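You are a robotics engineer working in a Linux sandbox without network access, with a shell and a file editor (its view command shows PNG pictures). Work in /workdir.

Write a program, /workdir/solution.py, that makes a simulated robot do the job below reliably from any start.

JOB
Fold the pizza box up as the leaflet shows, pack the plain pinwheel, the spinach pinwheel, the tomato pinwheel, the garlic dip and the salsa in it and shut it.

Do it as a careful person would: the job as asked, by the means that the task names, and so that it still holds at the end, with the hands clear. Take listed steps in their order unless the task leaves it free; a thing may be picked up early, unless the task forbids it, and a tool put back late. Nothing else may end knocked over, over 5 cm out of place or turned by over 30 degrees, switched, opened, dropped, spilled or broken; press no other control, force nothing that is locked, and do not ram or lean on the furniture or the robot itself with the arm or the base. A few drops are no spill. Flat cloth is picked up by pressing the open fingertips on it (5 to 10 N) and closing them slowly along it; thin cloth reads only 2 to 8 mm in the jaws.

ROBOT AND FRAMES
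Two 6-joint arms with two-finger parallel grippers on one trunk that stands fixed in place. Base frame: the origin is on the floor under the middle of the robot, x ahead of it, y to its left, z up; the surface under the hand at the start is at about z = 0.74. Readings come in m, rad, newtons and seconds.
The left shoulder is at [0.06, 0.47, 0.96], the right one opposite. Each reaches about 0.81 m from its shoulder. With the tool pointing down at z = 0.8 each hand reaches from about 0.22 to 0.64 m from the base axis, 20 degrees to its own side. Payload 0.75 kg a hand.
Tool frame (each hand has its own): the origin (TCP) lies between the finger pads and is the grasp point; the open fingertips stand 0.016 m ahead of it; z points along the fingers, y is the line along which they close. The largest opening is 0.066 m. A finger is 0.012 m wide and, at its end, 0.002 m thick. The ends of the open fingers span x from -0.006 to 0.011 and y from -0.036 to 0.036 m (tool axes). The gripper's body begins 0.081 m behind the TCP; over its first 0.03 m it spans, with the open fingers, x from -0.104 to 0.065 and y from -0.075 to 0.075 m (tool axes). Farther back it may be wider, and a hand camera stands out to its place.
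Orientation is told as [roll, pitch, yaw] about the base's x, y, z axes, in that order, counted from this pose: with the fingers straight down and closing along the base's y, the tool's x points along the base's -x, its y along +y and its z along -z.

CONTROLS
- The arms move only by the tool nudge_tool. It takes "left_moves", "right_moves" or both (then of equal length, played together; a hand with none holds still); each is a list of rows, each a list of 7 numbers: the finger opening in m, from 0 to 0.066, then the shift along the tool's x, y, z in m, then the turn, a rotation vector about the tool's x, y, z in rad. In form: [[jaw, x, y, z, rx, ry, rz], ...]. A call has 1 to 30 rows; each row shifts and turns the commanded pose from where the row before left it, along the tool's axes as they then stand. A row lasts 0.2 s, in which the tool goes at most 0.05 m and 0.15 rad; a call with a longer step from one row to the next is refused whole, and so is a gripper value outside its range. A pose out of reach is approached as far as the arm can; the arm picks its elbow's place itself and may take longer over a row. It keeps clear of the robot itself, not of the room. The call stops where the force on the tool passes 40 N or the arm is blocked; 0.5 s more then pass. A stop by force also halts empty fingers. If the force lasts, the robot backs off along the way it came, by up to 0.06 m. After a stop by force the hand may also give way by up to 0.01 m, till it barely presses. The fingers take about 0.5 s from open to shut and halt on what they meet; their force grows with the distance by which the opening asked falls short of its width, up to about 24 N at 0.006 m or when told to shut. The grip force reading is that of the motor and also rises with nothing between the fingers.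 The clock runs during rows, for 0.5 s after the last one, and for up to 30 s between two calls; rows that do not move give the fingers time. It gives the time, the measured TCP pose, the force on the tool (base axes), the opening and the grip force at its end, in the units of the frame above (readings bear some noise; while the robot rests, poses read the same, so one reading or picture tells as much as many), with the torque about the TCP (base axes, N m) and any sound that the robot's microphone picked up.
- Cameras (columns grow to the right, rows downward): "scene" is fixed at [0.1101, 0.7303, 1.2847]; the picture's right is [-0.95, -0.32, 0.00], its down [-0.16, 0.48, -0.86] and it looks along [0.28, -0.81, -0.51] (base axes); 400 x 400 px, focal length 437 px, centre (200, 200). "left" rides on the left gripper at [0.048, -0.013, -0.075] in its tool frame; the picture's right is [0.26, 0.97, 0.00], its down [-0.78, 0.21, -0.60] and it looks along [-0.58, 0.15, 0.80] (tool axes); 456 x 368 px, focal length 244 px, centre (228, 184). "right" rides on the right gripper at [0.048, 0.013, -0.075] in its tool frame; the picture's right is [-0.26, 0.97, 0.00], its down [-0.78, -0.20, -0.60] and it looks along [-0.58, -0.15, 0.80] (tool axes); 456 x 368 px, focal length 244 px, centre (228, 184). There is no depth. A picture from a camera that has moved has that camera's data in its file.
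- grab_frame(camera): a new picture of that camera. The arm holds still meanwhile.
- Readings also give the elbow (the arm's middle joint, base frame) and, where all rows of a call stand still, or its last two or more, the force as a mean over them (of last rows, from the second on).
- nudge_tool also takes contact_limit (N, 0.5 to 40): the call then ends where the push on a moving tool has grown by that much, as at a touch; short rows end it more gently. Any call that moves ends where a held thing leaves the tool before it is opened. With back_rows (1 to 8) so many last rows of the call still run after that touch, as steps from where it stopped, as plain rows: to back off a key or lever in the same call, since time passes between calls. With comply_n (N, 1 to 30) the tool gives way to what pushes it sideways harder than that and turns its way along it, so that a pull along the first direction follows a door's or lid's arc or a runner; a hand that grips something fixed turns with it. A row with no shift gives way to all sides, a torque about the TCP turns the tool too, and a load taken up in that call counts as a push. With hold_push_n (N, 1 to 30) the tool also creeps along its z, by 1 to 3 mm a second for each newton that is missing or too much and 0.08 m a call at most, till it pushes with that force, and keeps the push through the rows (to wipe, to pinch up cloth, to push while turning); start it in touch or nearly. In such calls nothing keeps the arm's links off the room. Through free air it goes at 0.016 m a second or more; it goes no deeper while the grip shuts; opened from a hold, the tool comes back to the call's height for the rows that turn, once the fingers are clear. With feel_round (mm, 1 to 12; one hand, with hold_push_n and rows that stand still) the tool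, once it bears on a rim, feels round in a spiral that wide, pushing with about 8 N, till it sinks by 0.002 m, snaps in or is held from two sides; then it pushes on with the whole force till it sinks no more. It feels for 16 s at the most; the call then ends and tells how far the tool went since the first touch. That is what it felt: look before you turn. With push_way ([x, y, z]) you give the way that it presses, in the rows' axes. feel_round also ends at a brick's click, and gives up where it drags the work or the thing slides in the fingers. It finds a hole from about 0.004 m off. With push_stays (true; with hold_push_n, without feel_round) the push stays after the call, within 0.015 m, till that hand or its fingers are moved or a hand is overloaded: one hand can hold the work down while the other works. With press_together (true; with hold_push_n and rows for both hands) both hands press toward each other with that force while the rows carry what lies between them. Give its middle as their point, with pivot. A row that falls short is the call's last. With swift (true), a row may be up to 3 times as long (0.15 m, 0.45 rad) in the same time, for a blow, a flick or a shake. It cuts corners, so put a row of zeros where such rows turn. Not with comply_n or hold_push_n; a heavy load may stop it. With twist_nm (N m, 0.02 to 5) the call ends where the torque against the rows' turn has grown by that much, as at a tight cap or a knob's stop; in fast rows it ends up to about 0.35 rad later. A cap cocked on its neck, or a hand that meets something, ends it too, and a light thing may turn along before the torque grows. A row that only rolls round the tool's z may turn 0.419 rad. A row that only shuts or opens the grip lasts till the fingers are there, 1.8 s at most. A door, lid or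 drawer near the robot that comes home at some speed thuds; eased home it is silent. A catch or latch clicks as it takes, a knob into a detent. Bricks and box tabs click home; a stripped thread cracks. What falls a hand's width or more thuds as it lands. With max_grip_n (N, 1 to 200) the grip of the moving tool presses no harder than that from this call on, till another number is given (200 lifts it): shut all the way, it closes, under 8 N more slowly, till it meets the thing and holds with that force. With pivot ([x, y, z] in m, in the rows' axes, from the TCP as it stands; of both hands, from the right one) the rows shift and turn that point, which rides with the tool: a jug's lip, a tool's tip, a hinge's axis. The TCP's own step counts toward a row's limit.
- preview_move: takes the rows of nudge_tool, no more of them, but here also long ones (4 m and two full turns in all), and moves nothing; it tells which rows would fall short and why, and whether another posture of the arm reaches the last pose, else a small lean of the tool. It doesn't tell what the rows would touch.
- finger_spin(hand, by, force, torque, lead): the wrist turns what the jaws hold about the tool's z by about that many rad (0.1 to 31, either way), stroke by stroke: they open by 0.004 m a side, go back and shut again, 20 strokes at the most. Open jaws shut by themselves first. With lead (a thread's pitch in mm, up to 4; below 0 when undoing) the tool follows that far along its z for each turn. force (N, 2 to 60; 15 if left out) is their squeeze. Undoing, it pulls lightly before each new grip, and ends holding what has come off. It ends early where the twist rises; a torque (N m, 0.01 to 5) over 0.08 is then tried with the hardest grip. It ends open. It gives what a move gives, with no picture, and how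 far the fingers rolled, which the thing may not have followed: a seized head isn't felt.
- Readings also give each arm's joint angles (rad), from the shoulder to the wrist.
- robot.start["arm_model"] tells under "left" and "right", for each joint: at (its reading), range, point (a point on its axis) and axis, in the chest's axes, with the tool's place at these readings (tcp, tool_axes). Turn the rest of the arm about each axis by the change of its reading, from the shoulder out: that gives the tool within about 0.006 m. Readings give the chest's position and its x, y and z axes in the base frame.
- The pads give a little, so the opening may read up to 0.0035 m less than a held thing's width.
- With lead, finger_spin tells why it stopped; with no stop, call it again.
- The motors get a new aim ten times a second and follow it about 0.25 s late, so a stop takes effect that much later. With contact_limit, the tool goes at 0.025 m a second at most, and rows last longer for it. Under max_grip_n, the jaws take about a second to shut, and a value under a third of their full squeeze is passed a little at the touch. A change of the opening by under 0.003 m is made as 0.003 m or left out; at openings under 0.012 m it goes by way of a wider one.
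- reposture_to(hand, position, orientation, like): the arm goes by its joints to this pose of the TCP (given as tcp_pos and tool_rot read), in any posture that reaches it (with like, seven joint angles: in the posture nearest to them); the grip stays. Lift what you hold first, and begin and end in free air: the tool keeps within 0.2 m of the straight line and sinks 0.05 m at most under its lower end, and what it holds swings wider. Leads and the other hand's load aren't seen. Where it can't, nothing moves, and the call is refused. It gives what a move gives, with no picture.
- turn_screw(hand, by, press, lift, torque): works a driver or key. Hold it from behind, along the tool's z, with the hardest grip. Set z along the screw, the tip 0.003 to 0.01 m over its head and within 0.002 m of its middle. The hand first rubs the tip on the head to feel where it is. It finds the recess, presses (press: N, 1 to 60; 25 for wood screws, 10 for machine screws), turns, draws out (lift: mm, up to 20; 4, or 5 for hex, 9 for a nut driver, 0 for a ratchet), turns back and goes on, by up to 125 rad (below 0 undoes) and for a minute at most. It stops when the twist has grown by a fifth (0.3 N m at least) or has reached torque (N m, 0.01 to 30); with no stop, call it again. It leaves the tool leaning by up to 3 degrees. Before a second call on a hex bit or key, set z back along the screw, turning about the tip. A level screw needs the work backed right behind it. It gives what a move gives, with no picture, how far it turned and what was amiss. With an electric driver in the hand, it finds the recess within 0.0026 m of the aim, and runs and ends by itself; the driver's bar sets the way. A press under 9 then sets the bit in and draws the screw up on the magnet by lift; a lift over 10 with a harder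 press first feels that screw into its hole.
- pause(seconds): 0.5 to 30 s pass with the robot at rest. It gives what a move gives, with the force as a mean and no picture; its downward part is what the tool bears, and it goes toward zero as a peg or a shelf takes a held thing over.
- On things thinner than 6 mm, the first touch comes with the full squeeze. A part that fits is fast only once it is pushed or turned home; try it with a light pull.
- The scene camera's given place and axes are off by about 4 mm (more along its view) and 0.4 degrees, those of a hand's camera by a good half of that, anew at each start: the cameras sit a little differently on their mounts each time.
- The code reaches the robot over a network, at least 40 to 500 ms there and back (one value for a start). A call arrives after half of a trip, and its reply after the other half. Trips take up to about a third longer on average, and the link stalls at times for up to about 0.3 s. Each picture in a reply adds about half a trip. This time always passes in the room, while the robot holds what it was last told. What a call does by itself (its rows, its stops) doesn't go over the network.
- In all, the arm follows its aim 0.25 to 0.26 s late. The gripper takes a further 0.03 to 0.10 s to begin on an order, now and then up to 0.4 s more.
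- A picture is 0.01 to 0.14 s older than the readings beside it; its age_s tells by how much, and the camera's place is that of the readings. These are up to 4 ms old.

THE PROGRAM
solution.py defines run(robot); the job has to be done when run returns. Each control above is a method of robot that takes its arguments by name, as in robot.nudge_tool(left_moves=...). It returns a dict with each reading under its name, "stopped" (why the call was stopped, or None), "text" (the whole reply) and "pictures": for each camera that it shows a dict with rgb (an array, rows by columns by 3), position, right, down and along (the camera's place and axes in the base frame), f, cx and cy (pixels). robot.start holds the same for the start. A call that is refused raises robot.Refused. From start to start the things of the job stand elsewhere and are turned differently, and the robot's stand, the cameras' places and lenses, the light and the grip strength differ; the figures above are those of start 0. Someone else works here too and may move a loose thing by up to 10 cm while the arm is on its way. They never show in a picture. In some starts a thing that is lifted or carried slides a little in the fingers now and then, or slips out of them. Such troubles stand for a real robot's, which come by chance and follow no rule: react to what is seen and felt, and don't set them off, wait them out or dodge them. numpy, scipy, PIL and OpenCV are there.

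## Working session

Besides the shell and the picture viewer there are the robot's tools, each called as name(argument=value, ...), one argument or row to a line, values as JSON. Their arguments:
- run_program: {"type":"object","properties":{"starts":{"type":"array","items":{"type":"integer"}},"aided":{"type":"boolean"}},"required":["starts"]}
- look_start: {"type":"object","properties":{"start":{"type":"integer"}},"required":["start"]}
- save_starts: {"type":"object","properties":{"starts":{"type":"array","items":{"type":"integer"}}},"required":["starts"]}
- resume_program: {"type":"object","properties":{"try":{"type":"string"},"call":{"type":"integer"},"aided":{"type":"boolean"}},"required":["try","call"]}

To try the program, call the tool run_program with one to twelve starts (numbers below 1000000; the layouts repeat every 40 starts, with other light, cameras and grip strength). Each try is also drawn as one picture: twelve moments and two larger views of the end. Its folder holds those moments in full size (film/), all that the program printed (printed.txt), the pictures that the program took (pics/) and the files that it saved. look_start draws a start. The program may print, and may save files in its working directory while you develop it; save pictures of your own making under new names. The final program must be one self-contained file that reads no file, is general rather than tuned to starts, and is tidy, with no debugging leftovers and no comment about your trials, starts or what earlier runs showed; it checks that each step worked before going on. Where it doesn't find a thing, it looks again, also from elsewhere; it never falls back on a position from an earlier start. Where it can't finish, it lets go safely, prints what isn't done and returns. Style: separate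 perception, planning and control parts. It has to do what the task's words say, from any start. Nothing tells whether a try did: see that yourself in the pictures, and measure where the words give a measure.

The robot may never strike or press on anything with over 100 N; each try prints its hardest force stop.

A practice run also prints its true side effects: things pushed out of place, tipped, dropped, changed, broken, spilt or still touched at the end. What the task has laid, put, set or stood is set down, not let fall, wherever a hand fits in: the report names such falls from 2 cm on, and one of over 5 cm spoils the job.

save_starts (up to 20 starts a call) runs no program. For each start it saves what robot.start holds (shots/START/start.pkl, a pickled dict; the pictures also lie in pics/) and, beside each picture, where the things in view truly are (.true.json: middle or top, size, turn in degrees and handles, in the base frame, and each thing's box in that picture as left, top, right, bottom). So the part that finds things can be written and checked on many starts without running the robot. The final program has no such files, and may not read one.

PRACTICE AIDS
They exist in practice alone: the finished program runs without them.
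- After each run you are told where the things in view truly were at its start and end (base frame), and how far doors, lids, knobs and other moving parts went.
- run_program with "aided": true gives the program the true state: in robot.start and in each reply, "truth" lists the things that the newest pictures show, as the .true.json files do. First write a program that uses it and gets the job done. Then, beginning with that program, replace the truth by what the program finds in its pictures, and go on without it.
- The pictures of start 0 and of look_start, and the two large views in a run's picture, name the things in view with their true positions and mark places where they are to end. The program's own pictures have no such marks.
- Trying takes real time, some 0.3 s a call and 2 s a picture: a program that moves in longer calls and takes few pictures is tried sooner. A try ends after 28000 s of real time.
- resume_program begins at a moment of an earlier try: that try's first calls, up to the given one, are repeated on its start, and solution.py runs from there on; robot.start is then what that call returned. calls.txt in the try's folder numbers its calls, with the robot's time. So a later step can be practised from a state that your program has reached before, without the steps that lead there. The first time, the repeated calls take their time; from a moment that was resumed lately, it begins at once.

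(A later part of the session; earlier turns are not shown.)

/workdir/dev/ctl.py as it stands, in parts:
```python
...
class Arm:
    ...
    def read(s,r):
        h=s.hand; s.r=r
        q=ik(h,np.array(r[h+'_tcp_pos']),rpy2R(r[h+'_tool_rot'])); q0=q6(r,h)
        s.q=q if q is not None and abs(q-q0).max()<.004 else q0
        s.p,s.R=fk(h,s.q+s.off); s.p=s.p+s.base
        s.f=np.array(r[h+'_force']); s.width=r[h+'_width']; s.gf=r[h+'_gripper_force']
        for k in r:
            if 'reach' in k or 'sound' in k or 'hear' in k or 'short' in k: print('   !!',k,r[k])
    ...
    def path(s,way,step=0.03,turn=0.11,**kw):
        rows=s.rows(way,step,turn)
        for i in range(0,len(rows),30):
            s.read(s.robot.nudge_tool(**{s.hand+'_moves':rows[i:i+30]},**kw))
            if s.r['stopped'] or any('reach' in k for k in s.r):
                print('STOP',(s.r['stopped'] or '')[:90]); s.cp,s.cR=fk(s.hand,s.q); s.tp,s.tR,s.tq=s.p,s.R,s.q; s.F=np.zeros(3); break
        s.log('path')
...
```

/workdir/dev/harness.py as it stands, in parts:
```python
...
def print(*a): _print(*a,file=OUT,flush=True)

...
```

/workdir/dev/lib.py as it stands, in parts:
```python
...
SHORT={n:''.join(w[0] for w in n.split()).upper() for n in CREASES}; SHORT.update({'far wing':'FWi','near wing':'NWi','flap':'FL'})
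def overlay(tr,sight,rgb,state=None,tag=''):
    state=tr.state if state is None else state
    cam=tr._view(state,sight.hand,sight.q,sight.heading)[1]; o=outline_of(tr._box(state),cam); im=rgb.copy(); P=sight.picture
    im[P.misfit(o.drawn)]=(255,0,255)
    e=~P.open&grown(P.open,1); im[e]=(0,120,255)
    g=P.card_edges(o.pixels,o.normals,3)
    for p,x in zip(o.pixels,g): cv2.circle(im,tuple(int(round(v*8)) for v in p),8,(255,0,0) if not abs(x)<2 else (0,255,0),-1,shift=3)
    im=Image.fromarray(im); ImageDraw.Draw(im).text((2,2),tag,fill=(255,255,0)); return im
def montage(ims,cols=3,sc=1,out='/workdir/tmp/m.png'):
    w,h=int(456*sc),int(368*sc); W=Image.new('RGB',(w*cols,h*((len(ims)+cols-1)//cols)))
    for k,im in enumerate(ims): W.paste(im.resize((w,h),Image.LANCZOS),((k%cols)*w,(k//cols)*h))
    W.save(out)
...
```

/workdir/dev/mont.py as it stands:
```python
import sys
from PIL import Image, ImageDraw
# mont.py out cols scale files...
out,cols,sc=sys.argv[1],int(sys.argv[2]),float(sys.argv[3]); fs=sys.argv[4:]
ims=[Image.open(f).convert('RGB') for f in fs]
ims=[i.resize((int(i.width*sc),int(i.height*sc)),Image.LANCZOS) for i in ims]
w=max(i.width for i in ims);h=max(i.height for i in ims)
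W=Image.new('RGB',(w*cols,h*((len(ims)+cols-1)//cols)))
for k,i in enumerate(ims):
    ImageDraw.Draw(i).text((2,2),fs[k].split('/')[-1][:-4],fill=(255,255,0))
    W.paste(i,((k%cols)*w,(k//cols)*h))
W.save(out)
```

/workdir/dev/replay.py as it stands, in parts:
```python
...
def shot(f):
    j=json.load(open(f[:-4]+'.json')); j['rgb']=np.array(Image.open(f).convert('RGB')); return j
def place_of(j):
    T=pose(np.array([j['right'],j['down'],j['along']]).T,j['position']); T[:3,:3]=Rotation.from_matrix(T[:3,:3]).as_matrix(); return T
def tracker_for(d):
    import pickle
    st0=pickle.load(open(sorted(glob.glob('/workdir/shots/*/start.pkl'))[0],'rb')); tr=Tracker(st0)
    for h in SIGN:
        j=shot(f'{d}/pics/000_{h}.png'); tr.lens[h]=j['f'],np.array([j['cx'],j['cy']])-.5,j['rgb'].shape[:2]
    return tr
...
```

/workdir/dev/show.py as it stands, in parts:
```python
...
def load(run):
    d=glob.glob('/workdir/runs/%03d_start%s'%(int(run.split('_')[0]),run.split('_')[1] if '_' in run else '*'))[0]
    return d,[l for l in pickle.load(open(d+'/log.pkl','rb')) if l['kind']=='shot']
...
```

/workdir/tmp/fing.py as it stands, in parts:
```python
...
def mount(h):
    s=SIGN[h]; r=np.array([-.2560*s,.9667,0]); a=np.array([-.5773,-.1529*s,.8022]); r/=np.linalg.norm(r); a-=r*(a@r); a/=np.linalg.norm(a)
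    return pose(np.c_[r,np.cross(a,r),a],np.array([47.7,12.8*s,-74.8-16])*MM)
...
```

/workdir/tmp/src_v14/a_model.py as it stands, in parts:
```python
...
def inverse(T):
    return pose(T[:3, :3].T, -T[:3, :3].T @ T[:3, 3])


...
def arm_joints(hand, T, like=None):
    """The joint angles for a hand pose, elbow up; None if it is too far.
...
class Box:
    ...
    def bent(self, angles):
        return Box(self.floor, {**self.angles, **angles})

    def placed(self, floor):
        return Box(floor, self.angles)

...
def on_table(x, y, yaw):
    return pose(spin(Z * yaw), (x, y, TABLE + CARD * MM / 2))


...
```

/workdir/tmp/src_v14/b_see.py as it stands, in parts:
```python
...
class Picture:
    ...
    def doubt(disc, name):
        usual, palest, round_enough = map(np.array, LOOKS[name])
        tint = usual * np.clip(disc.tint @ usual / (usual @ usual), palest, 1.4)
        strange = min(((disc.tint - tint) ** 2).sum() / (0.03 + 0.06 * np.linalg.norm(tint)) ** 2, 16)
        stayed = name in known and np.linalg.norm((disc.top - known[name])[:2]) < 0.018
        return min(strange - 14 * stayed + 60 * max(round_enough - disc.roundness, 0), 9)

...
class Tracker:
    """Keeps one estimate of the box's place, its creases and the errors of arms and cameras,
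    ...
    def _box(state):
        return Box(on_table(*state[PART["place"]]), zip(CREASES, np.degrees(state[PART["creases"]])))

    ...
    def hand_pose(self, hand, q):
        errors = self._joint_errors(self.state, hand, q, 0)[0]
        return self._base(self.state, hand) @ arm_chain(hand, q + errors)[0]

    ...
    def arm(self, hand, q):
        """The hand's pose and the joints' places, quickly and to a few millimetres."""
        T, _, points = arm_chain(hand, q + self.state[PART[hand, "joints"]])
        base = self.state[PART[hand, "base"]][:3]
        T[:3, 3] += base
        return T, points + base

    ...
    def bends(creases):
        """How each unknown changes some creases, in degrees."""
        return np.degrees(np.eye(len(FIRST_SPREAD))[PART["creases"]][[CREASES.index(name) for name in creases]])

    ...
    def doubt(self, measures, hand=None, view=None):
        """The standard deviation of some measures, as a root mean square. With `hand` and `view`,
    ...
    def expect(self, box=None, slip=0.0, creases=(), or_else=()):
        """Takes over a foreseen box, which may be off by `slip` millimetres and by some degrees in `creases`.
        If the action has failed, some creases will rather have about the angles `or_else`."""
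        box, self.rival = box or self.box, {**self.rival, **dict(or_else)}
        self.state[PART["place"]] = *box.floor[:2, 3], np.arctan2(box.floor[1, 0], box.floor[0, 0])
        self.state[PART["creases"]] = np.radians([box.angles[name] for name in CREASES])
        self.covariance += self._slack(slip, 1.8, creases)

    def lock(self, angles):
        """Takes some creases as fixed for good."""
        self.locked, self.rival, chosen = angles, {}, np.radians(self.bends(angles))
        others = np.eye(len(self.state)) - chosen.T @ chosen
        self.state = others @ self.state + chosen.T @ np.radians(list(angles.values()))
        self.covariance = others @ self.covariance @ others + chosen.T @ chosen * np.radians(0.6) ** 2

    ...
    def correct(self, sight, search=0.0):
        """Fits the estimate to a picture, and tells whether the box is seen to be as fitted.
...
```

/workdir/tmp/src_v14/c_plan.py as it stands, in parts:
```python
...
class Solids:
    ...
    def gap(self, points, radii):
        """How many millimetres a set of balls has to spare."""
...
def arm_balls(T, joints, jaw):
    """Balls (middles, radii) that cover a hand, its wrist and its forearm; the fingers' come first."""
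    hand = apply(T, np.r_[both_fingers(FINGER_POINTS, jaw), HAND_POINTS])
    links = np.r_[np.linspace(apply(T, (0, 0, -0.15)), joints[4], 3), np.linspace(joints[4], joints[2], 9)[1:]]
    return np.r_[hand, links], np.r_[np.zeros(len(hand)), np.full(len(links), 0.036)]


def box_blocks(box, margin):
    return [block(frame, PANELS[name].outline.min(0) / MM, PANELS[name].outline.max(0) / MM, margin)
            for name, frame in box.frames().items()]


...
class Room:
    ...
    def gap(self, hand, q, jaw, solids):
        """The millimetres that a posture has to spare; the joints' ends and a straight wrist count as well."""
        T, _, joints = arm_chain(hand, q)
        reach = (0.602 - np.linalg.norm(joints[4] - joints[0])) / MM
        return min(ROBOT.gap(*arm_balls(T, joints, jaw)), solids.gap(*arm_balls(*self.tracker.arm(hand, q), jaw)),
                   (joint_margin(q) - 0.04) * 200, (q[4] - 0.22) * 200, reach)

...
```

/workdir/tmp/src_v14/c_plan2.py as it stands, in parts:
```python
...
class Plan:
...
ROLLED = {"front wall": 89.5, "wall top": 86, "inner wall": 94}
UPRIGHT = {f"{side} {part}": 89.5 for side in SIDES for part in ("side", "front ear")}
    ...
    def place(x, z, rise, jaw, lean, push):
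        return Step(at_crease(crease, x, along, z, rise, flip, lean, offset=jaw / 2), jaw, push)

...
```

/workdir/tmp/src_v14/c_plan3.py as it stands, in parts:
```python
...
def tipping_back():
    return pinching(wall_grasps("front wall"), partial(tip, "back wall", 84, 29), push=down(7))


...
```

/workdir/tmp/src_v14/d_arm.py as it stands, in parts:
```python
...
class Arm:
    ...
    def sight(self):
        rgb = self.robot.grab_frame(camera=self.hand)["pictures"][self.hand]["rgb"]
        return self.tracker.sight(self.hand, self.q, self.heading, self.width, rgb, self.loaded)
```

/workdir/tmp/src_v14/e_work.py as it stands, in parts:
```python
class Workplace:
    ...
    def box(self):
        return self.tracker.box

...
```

```bash
cd /workdir && grep -n "def tipping_back" -B1 -A8 src/c_plan3.py; grep -n "def tip_over\|def tipping\|def tip" -A26 src/c_plan2.py | head -60; cat > tmp/t_275.py <<'E'
import sys; sys.argv=['x']
__name__='m'; exec(open('/workdir/dev/replay.py').read()); exec(open('/workdir/dev/lib.py').read())
d='/workdir/runs/081_start275'; tr=tracker_for(d)
fs=sorted(glob.glob(d+'/pics/*left.png')+glob.glob(d+'/pics/*right.png'))[2:]
def feed(f,search=0,show=True):
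    h=f.split('_')[-1][:-4]; j=shot(f); q=arm_joints(h,place_of(j)@inverse(tr.mount[h]))
    si=tr.sight(h,q,np.zeros(6),66,j['rgb']); b0=tr.box; o0=overlay(tr,si,j['rgb'],tag='before')
    P,R=arm_balls(*tr.arm(h,q),66); gap=Solids(box_blocks(b0,0)).gap(P,R); v=tr.correct(si,search)
    b=tr._box(tr.last.state)
    if show: print(f.split('/')[-1][:5],v[:4],'m%.0f s%.1f z%.0f'%(tr.last.matched,tr.last.stray,tr.last.surprise),place(b.floor),' '.join('%s=%.0f'%(SHORT[n],b.angles[n]) for n in ('back wall','lid','far wing','near wing','flap')),'rival',{k:round(v) for k,v in tr.rival.items()},'gap %.0f'%gap,'sd %.1f %.1f'%(tr.doubt(tr.bends(['back wall'])),tr.doubt(tr.bends(['lid']))),'tip',np.round(tr.hand_pose(h,q)[:3,3]*1e3))
    return overlay(tr,si,j['rgb'],tr.last.state,tag=f[-13:]+' '+v)
for k,f in enumerate(fs[:19]): feed(f,0.2 if k==0 else 0,k>16)
F=lambda n:glob.glob(d+'/pics/%03d_*t.png'%n)[0]
tr.expect(tr.box.bent({**ROLLED,**UPRIGHT,'far back ear':85,'near back ear':85}).placed(on_table(.37,-.1,0)),10,{}); tr.lock({**ROLLED,**UPRIGHT})
feed(F(418),.1); feed(F(420))
o=tipping_back().options[0](tr.box); print({k:round(v) for k,v in o.result.angles.items() if k in('back wall','lid')})
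tr.expect(o.result,9,{"back wall":10,"lid":8},{n:a for n,a in tr.box.angles.items() if abs(o.result.angles[n]-a)>22})
ims=[feed(F(429)),feed(F(431))]; tr.expect(None,2); pickle.dump(tr.__dict__,open('/workdir/tmp/tr275.pkl','wb'))
ims+=[feed(F(438)),feed(F(440)),feed(F(441),.05),feed(F(444))]
montage(ims,3,.9)
E
python3 tmp/t_275.py
```

```text
83-
84:def tipping_back():
85-    return pinching(wall_grasps("front wall"), partial(tip, "back wall", 84, 29), push=down(7))
86-
87-
88-def raising_wing(wing):
89-    s = SIDES[wing.split()[0]]
90-    return pinching([Grasp(wing, 22, -54 * s, flip, -skew * s) for skew in (65, 78, 90) for flip in FLIPS],
91-                    partial(bend, {wing: 118}), floor_holds())
92-
118:def tip(name, top, slack, box):
119-    """The box is tipped up about one of the floor's creases, whose panel stays on the table."""
120-    crease = box.crease(name)
121-
122-    def shape(tilt, angle):
123-        return box.bent({name: angle}).placed(crease @ turn(Y, tilt) @ inverse(crease) @ box.floor)
124-
125-    return ([shape(tilt, max(tilt, box.angles[name])) for tilt in steps(0, top, 4)],
126-            [shape(tilt, max(tilt, slack)) for tilt in steps(top, 0, 5)], box.bent({name: slack}))
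127-
128-
129-def hold_down(hand, spot, lean, heading, jaw, box, newtons=21):
130-    """Both fingertips press on a spot of the box; the hand's back leans to the side `heading` degrees from the box's u."""
131-    contact = box.floor @ shift(*spot) @ turn(Z, heading + 180) @ turn(Y, -lean) @ DOWN @ shift(x=-8.2 if lean else 0)
132-    return Plan(hand, "floor", contact, box,
133-                near=[Step(shift(z=75) @ contact, jaw, box=box), Step(shift(z=12) @ contact), Step(contact, box=box)]
134-                + [Step(contact, None, down(newtons * k)) for k in (0, 0.35, 0.7, 1)],
135-                leave=[Step(contact, None, down(newtons * k)) for k in (0.6, 0.3, 0)]
136-                + [Step(shift(z=z) @ contact) for z in (3, 7)] + [Step(shift(z=30) @ contact @ shift(z=-60))])
137-
138-
139-def drag(spot, lean, heading, place, box):
140-    """Both fingertips press on the card and take it along over the table."""
141-    hold = hold_down("right", spot, lean, heading, OPEN, box, 16)
142-    work = [Step(shape.floor @ inverse(box.floor) @ hold.contact, None, down(16), shape) for shape in slide(place, box)[0]]
143-    return Plan("right", "floor", hold.contact, box.placed(place), near=hold["near"], work=work,
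144-                leave=[Step(work[-1].pose), Step(shift(z=60) @ work[-1].pose)])
053_l fits m703 s0.0 z1 [451 -186 -26] BW=0 L=0 FWi=1 NWi=-0 FL=-0 rival {} gap 97 sd 0.4 0.4 tip [470.  87. 828.]
055_l fits m666 s0.0 z0 [451 -186 -26] BW=0 L=0 FWi=1 NWi=-0 FL=-0 rival {} gap 107 sd 0.4 0.4 tip [465. 100. 848.]
418_r fits m513 s0.3 z2 [380 -102 -0] BW=0 L=0 FWi=1 NWi=-1 FL=-0 rival {} gap 100 sd 0.4 0.4 tip [ 414. -199.  899.]
420_r fits m307 s0.0 z0 [380 -102 -0] BW=0 L=0 FWi=1 NWi=-1 FL=-0 rival {} gap 53 sd 0.4 0.4 tip [376.  -1. 838.]
{'back wall': 29, 'lid': 0}
429_r fits m274 s0.5 z0 [380 -101 1] BW=0 L=0 FWi=1 NWi=-1 FL=-0 rival {'back wall': 29} gap 68 sd 15.2 8.0 tip [383.  -5. 867.]
431_r fits m443 s0.4 z0 [380 -101 0] BW=0 L=0 FWi=1 NWi=-1 FL=-0 rival {'back wall': 29} gap 74 sd 15.2 8.0 tip [378.  -3. 867.]Traceback (most recent call last):
  File "/workdir/tmp/t_275.py", line 18, in <module>
    ims=[feed(F(429)),feed(F(431))]; tr.expect(None,2); pickle.dump(tr.__dict__,open('/workdir/tmp/tr275.pkl','wb'))
                                                        ~~~~~~~~~~~^^^^^^^^^^^^^^^^^^^^^^^^^^^^^^^^^^^^^^^^^^^^^^^^^
_pickle.PicklingError: Can't pickle <class 'm.Fit'>: import of module 'm' failed
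```

View /workdir/tmp/m.png

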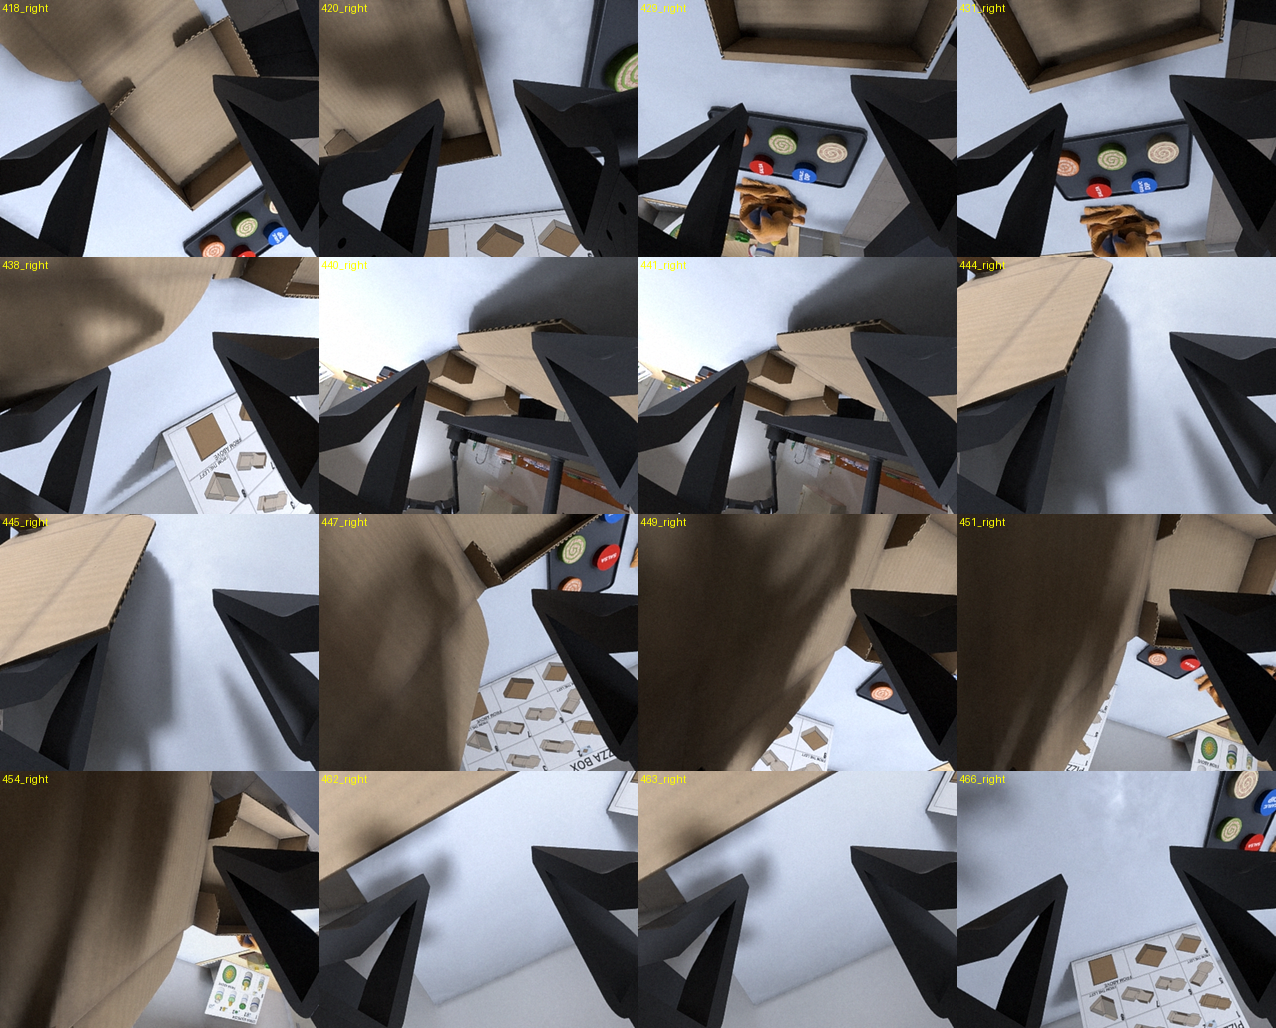

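```bash
cd /workdir; sed -i "s/; pickle.dump(tr.__dict__.*$//" tmp/t_275.py && python3 tmp/t_275.py | tail -6; echo; grep -hA1 -E "tip\b|, tip\]|tip\]" runs/0{76,77,80}_start*/out.txt | grep -E "hold_down|press" | grep -oE "BW=[-0-9]+( L=[-0-9]+)?" | sort | uniq -c; cat > tmp/t_flip.py <<'E'
exec(open('/workdir/dev/lib.py').read())
n=0;tot=0
for d in sorted(glob.glob('/workdir/runs/07[67]_start*')+glob.glob('/workdir/runs/080_start*')):
    L=[l for l in pickle.load(open(d+'/log.pkl','rb')) if 'x' in l]; out=[]
    for l in L:
        if l['rival']:
            tot+=1; b=Tracker._box(l['x']); out.append('%d:'%l['n']+','.join('%s %.0f/%.0f'%(SHORT[k],b.angles[k],v) for k,v in l['rival'].items() if k in('back wall','lid')))
    print(d[-9:],' '.join(o for o in out if o[-1]!=':')[:170])
E
python3 tmp/t_flip.py | head -34
```

```text
429_r fits m274 s0.5 z0 [380 -101 1] BW=0 L=0 FWi=1 NWi=-1 FL=-0 rival {'back wall': 29} gap 68 sd 15.2 8.0 tip [383.  -5. 867.]
431_r fits m443 s0.4 z0 [380 -101 0] BW=0 L=0 FWi=1 NWi=-1 FL=-0 rival {'back wall': 29} gap 74 sd 15.2 8.0 tip [378.  -3. 867.]
438_r fits m269 s1.1 z4 [380 -102 0] BW=-3 L=14 FWi=1 NWi=-1 FL=-0 rival {} gap 24 sd 2.4 2.9 tip [ 496. -336.  787.]
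440_r diff m79 s2.0 z1 [377 -103 -0] BW=-2 L=16 FWi=1 NWi=-1 FL=-0 rival {} gap 29 sd 2.4 2.9 tip [ 500. -392.  818.]
441_r fits m170 s1.4 z1 [390 -67 -9] BW=-2 L=12 FWi=1 NWi=-0 FL=-0 rival {} gap 29 sd 1.8 2.0 tip [ 500. -392.  818.]
444_r diff m7 s28.8 z0 [394 -67 -8] BW=-2 L=12 FWi=1 NWi=-0 FL=-0 rival {} gap 45 sd 1.8 2.0 tip [ 476. -367.  808.]

      1 BW=13 L=4
      1 BW=14
      1 BW=16
      1 BW=20 L=3
      1 BW=20 L=4
      1 BW=21
      1 BW=21 L=5
      1 BW=22 L=4
      1 BW=23
      1 BW=23 L=3
      1 BW=24
      1 BW=24 L=6
      7 BW=25
      2 BW=25 L=3
     18 BW=26
      2 BW=26 L=-2
      1 BW=26 L=-4
      3 BW=27
      4 BW=27 L=-2
_start161 532:BW 29/0 534:BW 29/0 539:BW 0/29 775:BW 88/70,L 92/55
_start163 
_start174 386:BW 29/0 388:BW 0/29 393:BW 29/0 653:BW 88/70,L 92/55
_start177 373:BW 29/1 375:BW 29/1 380:BW 29/1 599:BW 88/70,L 92/55
6_start20 429:BW 29/0 431:BW 0/29 437:BW 0/29 679:BW 88/70,L 92/55
6_start21 404:BW 29/0 406:BW 29/0 412:BW 0/29 668:BW 88/70,L 92/55
6_start22 406:BW 29/1 408:BW 1/29 414:BW 29/1 642:BW 88/70,L 92/55
6_start23 390:BW 29/0 392:BW 0/29 398:BW 29/0 631:BW 88/70,L 92/55
6_start24 460:BW 29/0 462:BW 0/29 467:BW 29/0 692:BW 88/70,L 92/55
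6_start25 441:BW 29/0 443:BW 29/0 449:BW 0/29 680:BW 88/70,L 92/55
6_start26 400:BW 29/0 402:BW 29/0 408:BW 0/29 409:BW 0/29 411:BW 0/29 681:BW 88/70,L 92/55
6_start27 402:BW 29/0 404:BW 29/0 409:BW 29/0 637:BW 88/70,L 92/55
_start200 449:BW 29/0 451:BW 29/0 457:BW 0/29 729:BW 88/70,L 92/55 755:BW 88/70,L 92/55
_start201 401:BW 29/0 403:BW 29/0 408:BW 29/0 629:BW 88/70,L 92/55
_start202 425:BW 29/0 427:BW 29/0 433:BW 29/0 568:BW 41/18 679:BW 88/70,L 92/55
_start203 445:BW 29/0 447:BW 0/29 453:BW 0/29 678:BW 88/70,L 92/55
_start204 375:BW 29/0 377:BW 29/0 383:BW 0/29 632:BW 88/70,L 92/55
_start205 398:BW 29/0 400:BW 0/29 405:BW 29/0 508:BW 41/18 614:BW 88/70,L 92/55
_start207 365:BW 29/0 367:BW 0/29 373:BW 1/29 384:BW 29/7 386:BW 7/29 392:BW 7/29 623:BW 88/70,L 92/55
_start209 375:BW 29/0 377:BW 0/29 382:BW 29/0 499:BW 41/18 605:BW 88/70,L 92/55
_start212 413:BW 29/0 415:BW 29/0 421:BW 29/0 689:BW 88/70,L 92/55
_start213 396:BW 29/0 398:BW 29/0 404:BW 1/29 645:BW 88/70,L 92/55
_start216 392:BW 29/0 394:BW 0/29 400:BW 0/29 647:BW 88/70,L 92/55
_start218 395:BW 29/0 397:BW 0/29 402:BW 29/0 628:BW 88/70,L 92/55
_start112 377:BW 29/0 379:BW 29/0 385:BW 29/0 609:BW 88/70,L 92/55
_start218 400:BW 29/0 402:BW 0/29 408:BW 0/29 646:BW 88/70,L 92/55
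0_start29 378:BW 29/0 380:BW 29/0 386:BW 29/0 602:BW 88/70,L 92/55
0_start32 424:BW 29/0 426:BW 0/29 432:BW 29/1 646:BW 88/70,L 92/55
0_start36 414:BW 29/0 416:BW 29/0 422:BW 0/29 658:BW 88/70,L 92/55
0_start38 397:BW 29/0 399:BW 29/0 405:BW 0/29 666:BW 88/70,L 92/55
0_start69 405:BW 29/0 631:BW 88/70,L 92/55 664:BW 88/70,L 92/55
0_start72 407:BW 29/0 409:BW 0/29 414:BW 29/0 660:BW 88/70,L 92/55
```

View /workdir/tmp/m.png

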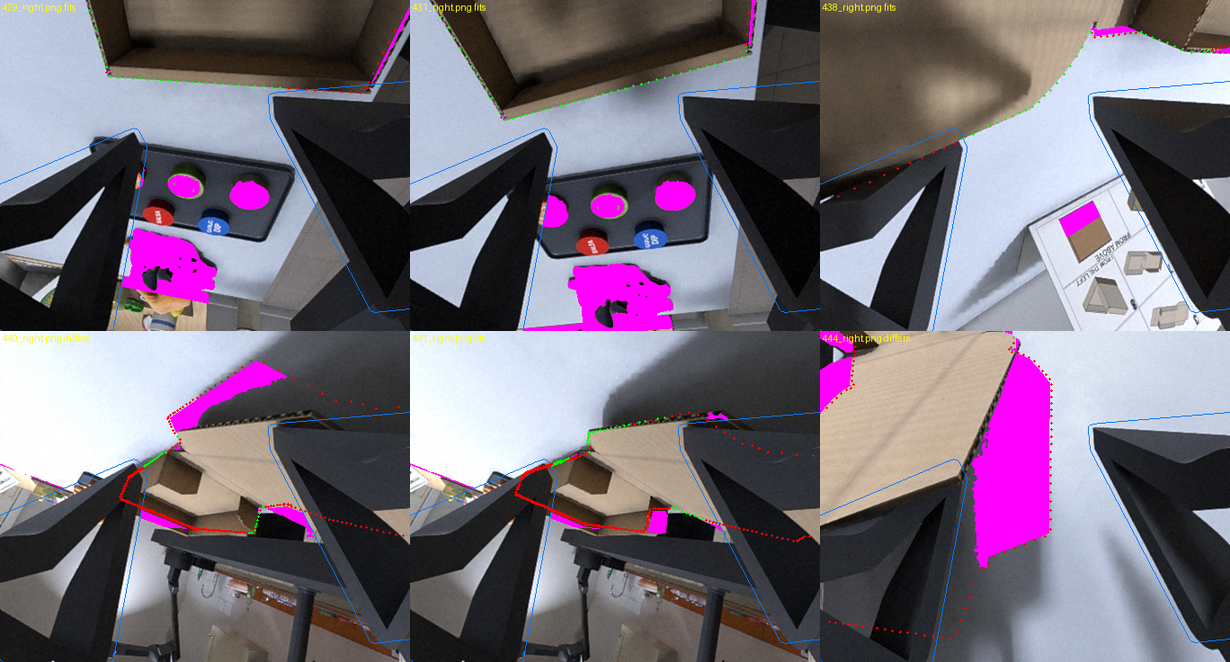

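```bash
cd /workdir; awk 'NR>=44 && NR<=150 {printf "%s:%s%s ",$1,int($2),substr($4,1,1)}' runs/081_start276/calls.txt; echo; grep -n "def tilting" -A8 src/c_plan3.py; grep -n "def pinching" -A8 src/c_plan3.py; grep -n "^def handling" -A32 src/c_plan2.py; grep -n "^Grasp" -B1 -A14 src/c_plan2.py; grep -hB1 -A2 "missed the card" runs/0{69,75,76,77,80}_start*/out.txt | grep -E "^[0-9]+ ==" | cut -c1-130 | head -24
```

```text
44:92n 45:92g 46:99n 47:100n 48:105n 49:105g 50:107n 51:108n 52:108n 53:110n 54:111n 55:115n 56:117n 57:121n 58:121g 59:126n 60:126g 61:127n 62:129n 63:130n 64:134n 65:136n 66:142n 67:142g 68:148n 69:148g 70:151n 71:152n 72:154n 73:156n 74:160n 75:160g 76:164n 77:164g 78:166n 79:167n 80:170n 81:179p 82:181n 83:182n 84:185n 85:185g 86:191n 87:192g 88:193n 89:195n 90:196n 91:200n 92:201n 93:205n 94:205g 95:210n 96:210g 97:213n 98:216n 99:216n 100:222n 101:223n 102:227n 103:228g 104:232n 105:232g 106:235n 107:236n 108:239n 109:252p 110:255n 111:257n 112:264n 113:265n 114:265g 115:268n 116:269g 117:270n 118:271n 119:272n 120:273n 121:273n 122:275n 123:275n 124:280n 125:282n 126:285n 127:285g 128:291n 129:291g 130:294n 131:295n 132:296n 133:297n 134:301n 135:301g 136:305n 137:305g 138:308n 139:309n 140:310n 141:311n 142:318n 143:318g 144:320n 145:320g 146:327n 147:331n 148:331g 149:333n 150:334n 
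37:def tilting(side):
38-    """A slanting ear serves as a handle to give its side a first bend."""
39-    return pinching(slanting_ear_grasps(side), partial(bend, {side + " side": 50}))
40-
41-
42-def overbending(name):
43-    return pinching(wall_grasps(name, 84, 33), partial(bend, {name: 146}))
44-
45-
17:def pinching(grasps, course, holds=(), push=FREE):
18-    return Action([partial(handling, grasp, course, push=push) for grasp in grasps], holds)
19-
20-
21-def slanting_ear_grasps(side):
22-    s = SIDES[side]
23-    return [Grasp(side + " back ear", 40, 4 * s, flip, skew * s, SCOOP) for skew in (12, 3, 22) for flip in FLIPS]
24-
25-
73:def handling(grasp, course, box, push=FREE):
74-    """The right hand pinches a panel, which thereby takes the grasp's angle if it has one, and
75-    leads the box through the shapes of a course: there, and back to where the card is slack."""
76-    name, extra = grasp.panel, DOUBLE_WALL * (grasp.panel == "front wall")
77-    grip = shift(z=extra / 2) @ on_panel(np.eye(4), 0, grasp.out, grasp.along, grasp.flip, grasp.skew)
78-    held = box if grasp.angle is None else box.bent({name: grasp.angle})
79-    there, back, result = course(held)
80-    contact = held.frame(name) @ grip
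81-    if grasp.angle == SCOOP:
82-        length = PANELS[name].length
83-        near = [Step(at_crease(box.crease(name), out, grasp.along, up, 50, grasp.flip, grasp.skew, offset=-15), 30)
84-                for out, up in ((length + 38, 50), (length + 14, 7), (length + 9, 5), (length - 15, 4.5))] + [Step(contact, 12)]
85-        result = result.bent({name: max(box.angles[name], sprung_back(SCOOP))})
86-    else:
87-        entry = pose(contact[:3, :3], (box.frame(name) @ grip)[:3, 3])
88-        near = [Step(entry @ shift(z=-70), 38 + extra, box=box), Step(entry), Step(contact, 15 + extra)]
89-    there = [Step(shape.frame(name) @ grip, None, push * min(1, k / 3), shape) for k, shape in enumerate(there)]
90-    back = [Step(shape.frame(name) @ grip, None, push * (1 - k / len(back)), shape) for k, shape in enumerate(back, 1)]
91-    last = (there + back)[-1].pose
92-    return Plan("right", name, contact, result, near=near, work=there, back=back,
93-                leave=[Step(last, 28 + extra), Step(last @ shift(z=-55))])
94-
95-
96-def morph(box, angles, most=5):
97-    """The shapes on the way from a box's own angles to some others."""
98-    widest = max(abs(angle - box.angles[name]) for name, angle in angles.items())
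99-    return [box.bent({name: box.angles[name] + k * (angle - box.angles[name]) for name, angle in angles.items()})
100-            for k in steps(0, 1, most / max(widest, 1e-6))]
101-
102-
103-def slide(place, box):
104-    shapes = [box.placed(blend(box.floor, place, k)) for k in steps(0, 1, 0.1)]
105-    return shapes, [], shapes[-1]
67-
68:Grasp = namedtuple("Grasp", "panel out along flip skew angle", defaults=(0.0, None))
69-SCOOP = 47
70-DOUBLE_WALL = 6.9
71-
72-
73-def handling(grasp, course, box, push=FREE):
74-    """The right hand pinches a panel, which thereby takes the grasp's angle if it has one, and
75-    leads the box through the shapes of a course: there, and back to where the card is slack."""
76-    name, extra = grasp.panel, DOUBLE_WALL * (grasp.panel == "front wall")
77-    grip = shift(z=extra / 2) @ on_panel(np.eye(4), 0, grasp.out, grasp.along, grasp.flip, grasp.skew)
78-    held = box if grasp.angle is None else box.bent({name: grasp.angle})
79-    there, back, result = course(held)
80-    contact = held.frame(name) @ grip
81-    if grasp.angle == SCOOP:
82-        length = PANELS[name].length
542 == handling[(flap, 20, 0, 1, 0, None), bend] hold_down[left, (0, 20, 1.3), 38, 115, 66.0] spare 14 t=1439 [382 -134 0.7d] BW=1
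578 == handling[(front wall, 27, 0, 1, 0, None), slide]  spare 14 t=1578 [381 -133 1.1d] BW=11 FL=83 FBE=85 FWi=85 NBE=77 NWi=82
613 == handling[(front wall, 27, 0, 1, 0, None), slide]  spare 14 t=1669 [381 -133 0.9d] BW=11 FL=83 FBE=85 FWi=85 NBE=77 NWi=82
519 == handling[(flap, 20, 0, 1, 0, None), bend] hold_down[left, (0, 20, 1.3), 38, 115, 66.0] spare 14 t=1488 [374 -108 -2.0d] BW=
534 == handling[(flap, 20, 0, 1, 0, None), bend] hold_down[left, (0, 20, 1.3), 38, 115, 66.0] spare 14 t=1525 [375 -108 -1.6d] BW=
550 == handling[(flap, 20, 0, 1, 0, None), bend] hold_down[left, (0, 20, 1.3), 38, 115, 66.0] spare 14 t=1568 [377 -108 -0.8d] BW=
132 == handling[(near back ear, 40, -4, 1, -3, 47), bend]  spare 8 t=355 [397 -188 -4.8d] FS=84 FFE=-7 FBE=-3 NBE=25
140 == handling[(near back ear, 40, -4, 1, -3, 47), bend]  spare 5 t=372 [410 -172 -9.5d] FS=84 FFE=-7 FBE=-3 NBE=18
150 == edge_lift[near side, 1, 0]  spare 14 t=404 [414 -171 -10.4d] FS=84 FFE=-7 FBE=-3 NS=21 NBE=25
579 == handling[(flap, 20, 0, 1, 0, None), bend] hold_down[left, (-30, 38, 1.3), 32, 90, 66.0] spare 14 t=1803 [381 -81 -5.5d] BW=
597 == handling[(flap, 20, 0, 1, 0, None), bend] hold_down[left, (-30, 38, 1.3), 32, 90, 66.0] spare 14 t=1859 [382 -82 -5.1d] BW=
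443 == handling[(near back ear, 36, -4, 1, -102, None), bend] hold_down[left, (40, 36, 1.3), 37, 98, 66.0] spare 13 t=1058 [386 -1
464 == handling[(front wall, 27, 0, -1, 0, None), tip]  spare 14 t=1103 [387 -101 8.3d] FBE=85 NBE=81
537 == handling[(flap, 20, 35, 1, 0, None), bend] hold_down[left, (0, 20, 1.3), 38, 115, 66.0] spare 14 t=1354 [381 -102 1.2d] BW=
131 == handling[(far back ear, 40, 4, 1, 12, 47), bend]  spare 14 t=336 [418 -180 -5.3d] FBE=18 NS=84 NBE=-3
139 == handling[(far back ear, 40, 4, 1, 12, 47), bend]  spare 14 t=351 [415 -167 -2.7d] FBE=18 NS=84 NBE=-3
149 == edge_lift[far side, 1, 0]  spare 14 t=378 [412 -158 -0.2d] FS=19 FBE=21 NS=84 NBE=-3
```

```bash
cd /workdir && awk 'NR>=150 && NR<=300 {printf "%s:%s%s ",$1,int($2),substr($4,1,1)}' runs/081_start276/calls.txt; echo; python3 - <<'E'
import glob,json,os
d='/workdir/runs/081_start276'
fs=sorted(glob.glob(d+'/pics/*_right.png')+glob.glob(d+'/pics/*_left.png'))[2:]
g=[(l[0],l[1]) for l in (l.split() for l in open(d+'/calls.txt') if l[0].isdigit()) if l[3].startswith('grab')]
sel=[(f,c) for f,c in zip(fs,g) if 300<float(c[1])<480]
print([(os.path.basename(f)[:3],c[0]) for f,c in sel])
open('/workdir/tmp/sel.txt','w').write(' '.join(f for f,c in sel[:16]))
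E
python3 dev/mont.py tmp/m.png 4 0.7 $(cat tmp/sel.txt)
```

```text
150:334n 151:335n 152:336n 153:339n 154:339g 155:342n 156:343g 157:345n 158:346n 159:347n 160:348n 161:353n 162:353g 163:358n 164:359g 165:361n 166:362n 167:363n 168:364n 169:369n 170:369g 171:373n 172:373g 173:374n 174:374g 175:377n 176:378n 177:379n 178:380n 179:383n 180:383g 181:385n 182:385g 183:388n 184:389n 185:390n 186:391n 187:396n 188:396g 189:401n 190:401g 191:403n 192:404n 193:405n 194:407n 195:413n 196:413g 197:419n 198:419g 199:422n 200:423n 201:426n 202:434p 203:436n 204:438n 205:443n 206:444g 207:449n 208:449g 209:451n 210:451n 211:452n 212:455n 213:456n 214:460n 215:461n 216:468n 217:468g 218:475n 219:477n 220:477g 221:479n 222:480n 223:480n 224:483n 225:484n 226:488n 227:489n 228:495n 229:496g 230:498n 231:498g 232:505n 233:506n 234:506g 235:508n 236:512n 237:513n 238:514n 239:515n 240:520n 241:522n 242:523r 243:526n 244:526g 245:530n 246:530g 247:533n 248:534n 249:537n 250:549p 251:553n 252:555n 253:558n 254:559g 255:563n 256:563g 257:565n 258:566n 259:569n 260:571n 261:574n 262:574g 263:579n 264:579g 265:582n 266:583n 267:589n 268:590n 269:601p 270:605n 271:607n 272:614n 273:614g 274:619n 275:619g 276:622n 277:623n 278:629n 279:630n 280:641p 281:645n 282:647n 283:652n 284:653g 285:657n 286:657g 287:661n 288:662g 289:664n 290:665n 291:667n 292:669n 293:671n 294:671g 295:678n 296:680n 297:681r 298:688n 299:689n 300:689g 
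[('166', '135'), ('168', '137'), ('175', '143'), ('177', '145'), ('181', '148'), ('187', '154'), ('189', '156'), ('196', '162'), ('198', '164'), ('205', '170'), ('207', '172'), ('209', '174'), ('216', '180'), ('218', '182'), ('224', '188'), ('226', '190'), ('233', '196'), ('235', '198'), ('244', '206'), ('247', '208'), ('256', '217'), ('260', '220')]
```

View /workdir/tmp/m.png

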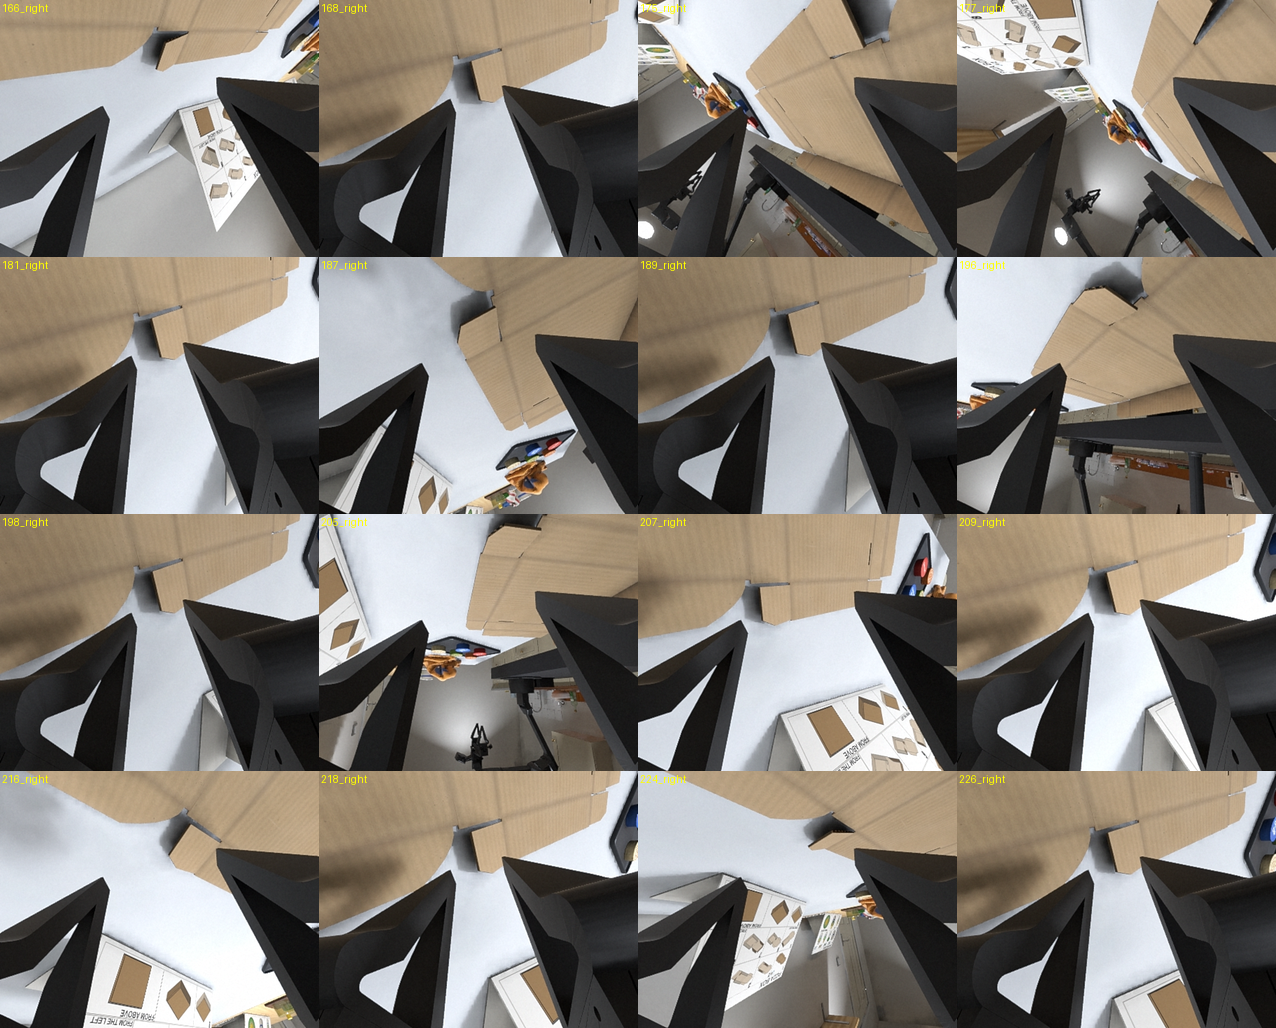

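```bash
cd /workdir && cat > tmp/t_scoop.py <<'E'
exec(open('/workdir/dev/lib.py').read())
import re as R
first=True
for d in sorted(glob.glob('/workdir/runs/07[67]_start*')+glob.glob('/workdir/runs/080_start*')):
    lines=open(d+'/out.txt').read().split('\n'); L=pickle.load(open(d+'/log.pkl','rb'))
    if first: print([ (k,type(v).__name__) for k,v in [l for l in L if 'x' not in l][40].items()]); first=False
    for i,l in enumerate(lines):
        if '47), ' in l and '==' in l:
            miss='missed' in lines[i+1]
            if miss: print(d[-12:],l[:150]); print('     ',[x for x in lines[i+1:] if '==' in x][0][:150])
print(sum('47), ' in l and '==' in l for d in glob.glob('/workdir/runs/07[67]_start*')+glob.glob('/workdir/runs/080_start*') for l in open(d+'/out.txt')))
E
python3 tmp/t_scoop.py; cat dev/moves.py
```

```text
[('kind', 'str'), ('hand', 'str'), ('n', 'int'), ('q', 'ndarray'), ('aim', 'ndarray'), ('heading', 'ndarray'), ('trim', 'ndarray'), ('push', 'ndarray'), ('rows', 'int'), ('w', 'float'), ('g', 'float'), ('err', 'ndarray'), ('f', 'list')]
/080_start38 131 == handling[(far back ear, 40, 4, 1, 12, 47), bend]  spare 14 t=336 [418 -180 -5.3d] FBE=18 NS=84 NBE=-3
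      139 == handling[(far back ear, 40, 4, 1, 12, 47), bend]  spare 14 t=351 [415 -167 -2.7d] FBE=18 NS=84 NBE=-3
83
# moves.py run n0 n1 : moves and looks between two calls
import sys,glob,pickle,numpy as np
np.set_printoptions(precision=0,suppress=True,linewidth=170)
run=sys.argv[1]; d=glob.glob('/workdir/runs/%03d_start%s'%(int(run.split('_')[0]),run.split('_')[1] if '_' in run else '*'))[0]
k=-1
for l in pickle.load(open(d+'/log.pkl','rb')):
    k+=l['kind']=='shot'
    if int(sys.argv[2])<=l.get('n',-1)<=int(sys.argv[3]):
        if l['kind']=='shot': print(l['n'],'#%d'%k,l['tag'])
        else: print(l['n'],l['hand'][0],'rows',l['rows'],'err',l['err'],'push',l['push'][0],'f',np.array(l['f']),'w%.1f'%l.get('w',-1),'q',np.degrees(l['q']))
```

```bash
cd /workdir && python3 dev/moves.py 80_38 130 144 | cut -c1-130; grep -h "missed the card" runs/078_start*/printed.txt | sort | uniq -c; cat > tmp/t_276.py <<'E'
import sys; sys.argv=['x']
__name__='m'; exec(open('/workdir/dev/replay.py').read()); exec(open('/workdir/dev/lib.py').read())
d='/workdir/runs/081_start276'; tr=tracker_for(d)
fs=sorted(glob.glob(d+'/pics/*left.png')+glob.glob(d+'/pics/*right.png'))[2:]
def feed(f,search=0,show=True):
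    h=f.split('_')[-1][:-4]; j=shot(f); q=arm_joints(h,place_of(j)@inverse(tr.mount[h]))
    si=tr.sight(h,q,np.zeros(6),66,j['rgb']); v=tr.correct(si,search); b=tr._box(tr.last.state)
    if show: print(f.split('/')[-1][:5],v[:4],'m%.0f'%tr.last.matched,place(b.floor),'FBE %.0f FS %.0f'%(b.angles['far back ear'],b.angles['far side']),end=' | ')
for k,f in enumerate(fs[:19]): feed(f,0.2 if k==0 else 0,False)
F=lambda n:glob.glob(d+'/pics/%03d_*t.png'%n)[0]
tr.expect(tr.box.bent({'near side':84,'far back ear':20,'near front ear':-8}).placed(on_table(.41,-.16,0)),10,{'far back ear':8})
feed(F(166),.1)
for n in (175,177,187,196,205,207,216,224,233):
    tr.expect(None,12*(n not in(177,207)),{'far back ear':6}); feed(F(n),.03)
E
python3 tmp/t_276.py
```

```text
130 r rows 6 err [-1.  1.  0.] push [0. 0. 0.] f [-8. -7.  2.] w66.1 q [ 40.  48.  67. -23.  71.  48.]
131 #40 r fits m500 s0.0 z2 err -2 0 0.4d 
132 r rows 19 err [ 1. -5. -0.] push [0. 0. 0.] f [2. 0. 2.] w30.1 q [ -6.  45.  79.  41.  76. -20.]
133 #41 r fits m401 s0.0 z10 err -1 1 0.3d 
134 r rows 8 err [-0. -2. -0.] push [0. 0. 0.] f [ 5. -0. -4.] w12.1 q [  0.  50.  78.  47.  72. -20.]
135 r rows 1 err [-1. -2.  0.] push [0. 0. 0.] f [ 6. -0. -5.] w0.0 q [  0.  50.  78.  47.  72. -20.]
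136 r rows 1 err [-1. -2.  0.] push [0. 0. 0.] f [3. 1. 1.] w23.9 q [  0.  50.  78.  47.  72. -20.]
137 r rows 3 err [ 0. -2.  1.] push [0. 0. 0.] f [-2.  0. -5.] w23.9 q [ -4.  47.  75.  44.  78. -18.]
138 r rows 6 err [-0. -0. -0.] push [0. 0. 0.] f [-10.  -0.   2.] w65.7 q [  1.  49.  65.  29.  80. -52.]
139 #42 r fits m384 s0.0 z2 err -1 0 0.4d 
140 r rows 6 err [ 1. -3. -0.] push [0. 0. 0.] f [13. -1. -5.] w29.7 q [ -3.  46.  76.  41.  77. -20.]
141 #43 r fits m432 s0.0 z1 err -2 0 0.4d 
142 r rows 8 err [ 1. -1. -1.] push [0. 0. 0.] f [ 8.  1. -6.] w11.9 q [  3.  51.  75.  46.  72. -20.]
143 r rows 1 err [ 1. -0.  2.] push [0. 0. 0.] f [ 4.  1. -4.] w2.0 q [  3.  51.  75.  47.  73. -20.]
144 r rows 10 err [1. 0. 3.] push [0. 0. 0.] f [ 8.  0. -5.] w2.2 q [   5.   32.  120.  104.   40. -107.]
      1 fold the far side up: the fingers missed the card; trying again
      1 fold the near side up: the fingers missed the card; trying again
      1 turn the near back ear in: the fingers missed the card; trying again
166_r fits m600 [396 -171 1] FBE 17 FS 0 | 175_r fits m601 [393 -155 3] FBE 15 FS 0 | 177_r fits m503 [392 -150 3] FBE 15 FS 0 | 187_r fits m425 [387 -142 6] FBE 17 FS 0 | 196_r fits m469 [379 -129 9] FBE 18 FS 0 | 205_r fits m306 [372 -115 11] FBE 18 FS 0 | 207_r fits m570 [370 -117 11] FBE 18 FS 0 | 216_r fits m511 [359 -104 15] FBE 18 FS 0 | 224_r fits m427 [346 -93 18] FBE 18 FS 0 | 233_r fits m447 [332 -80 20] FBE 16 FS 0 | 
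```

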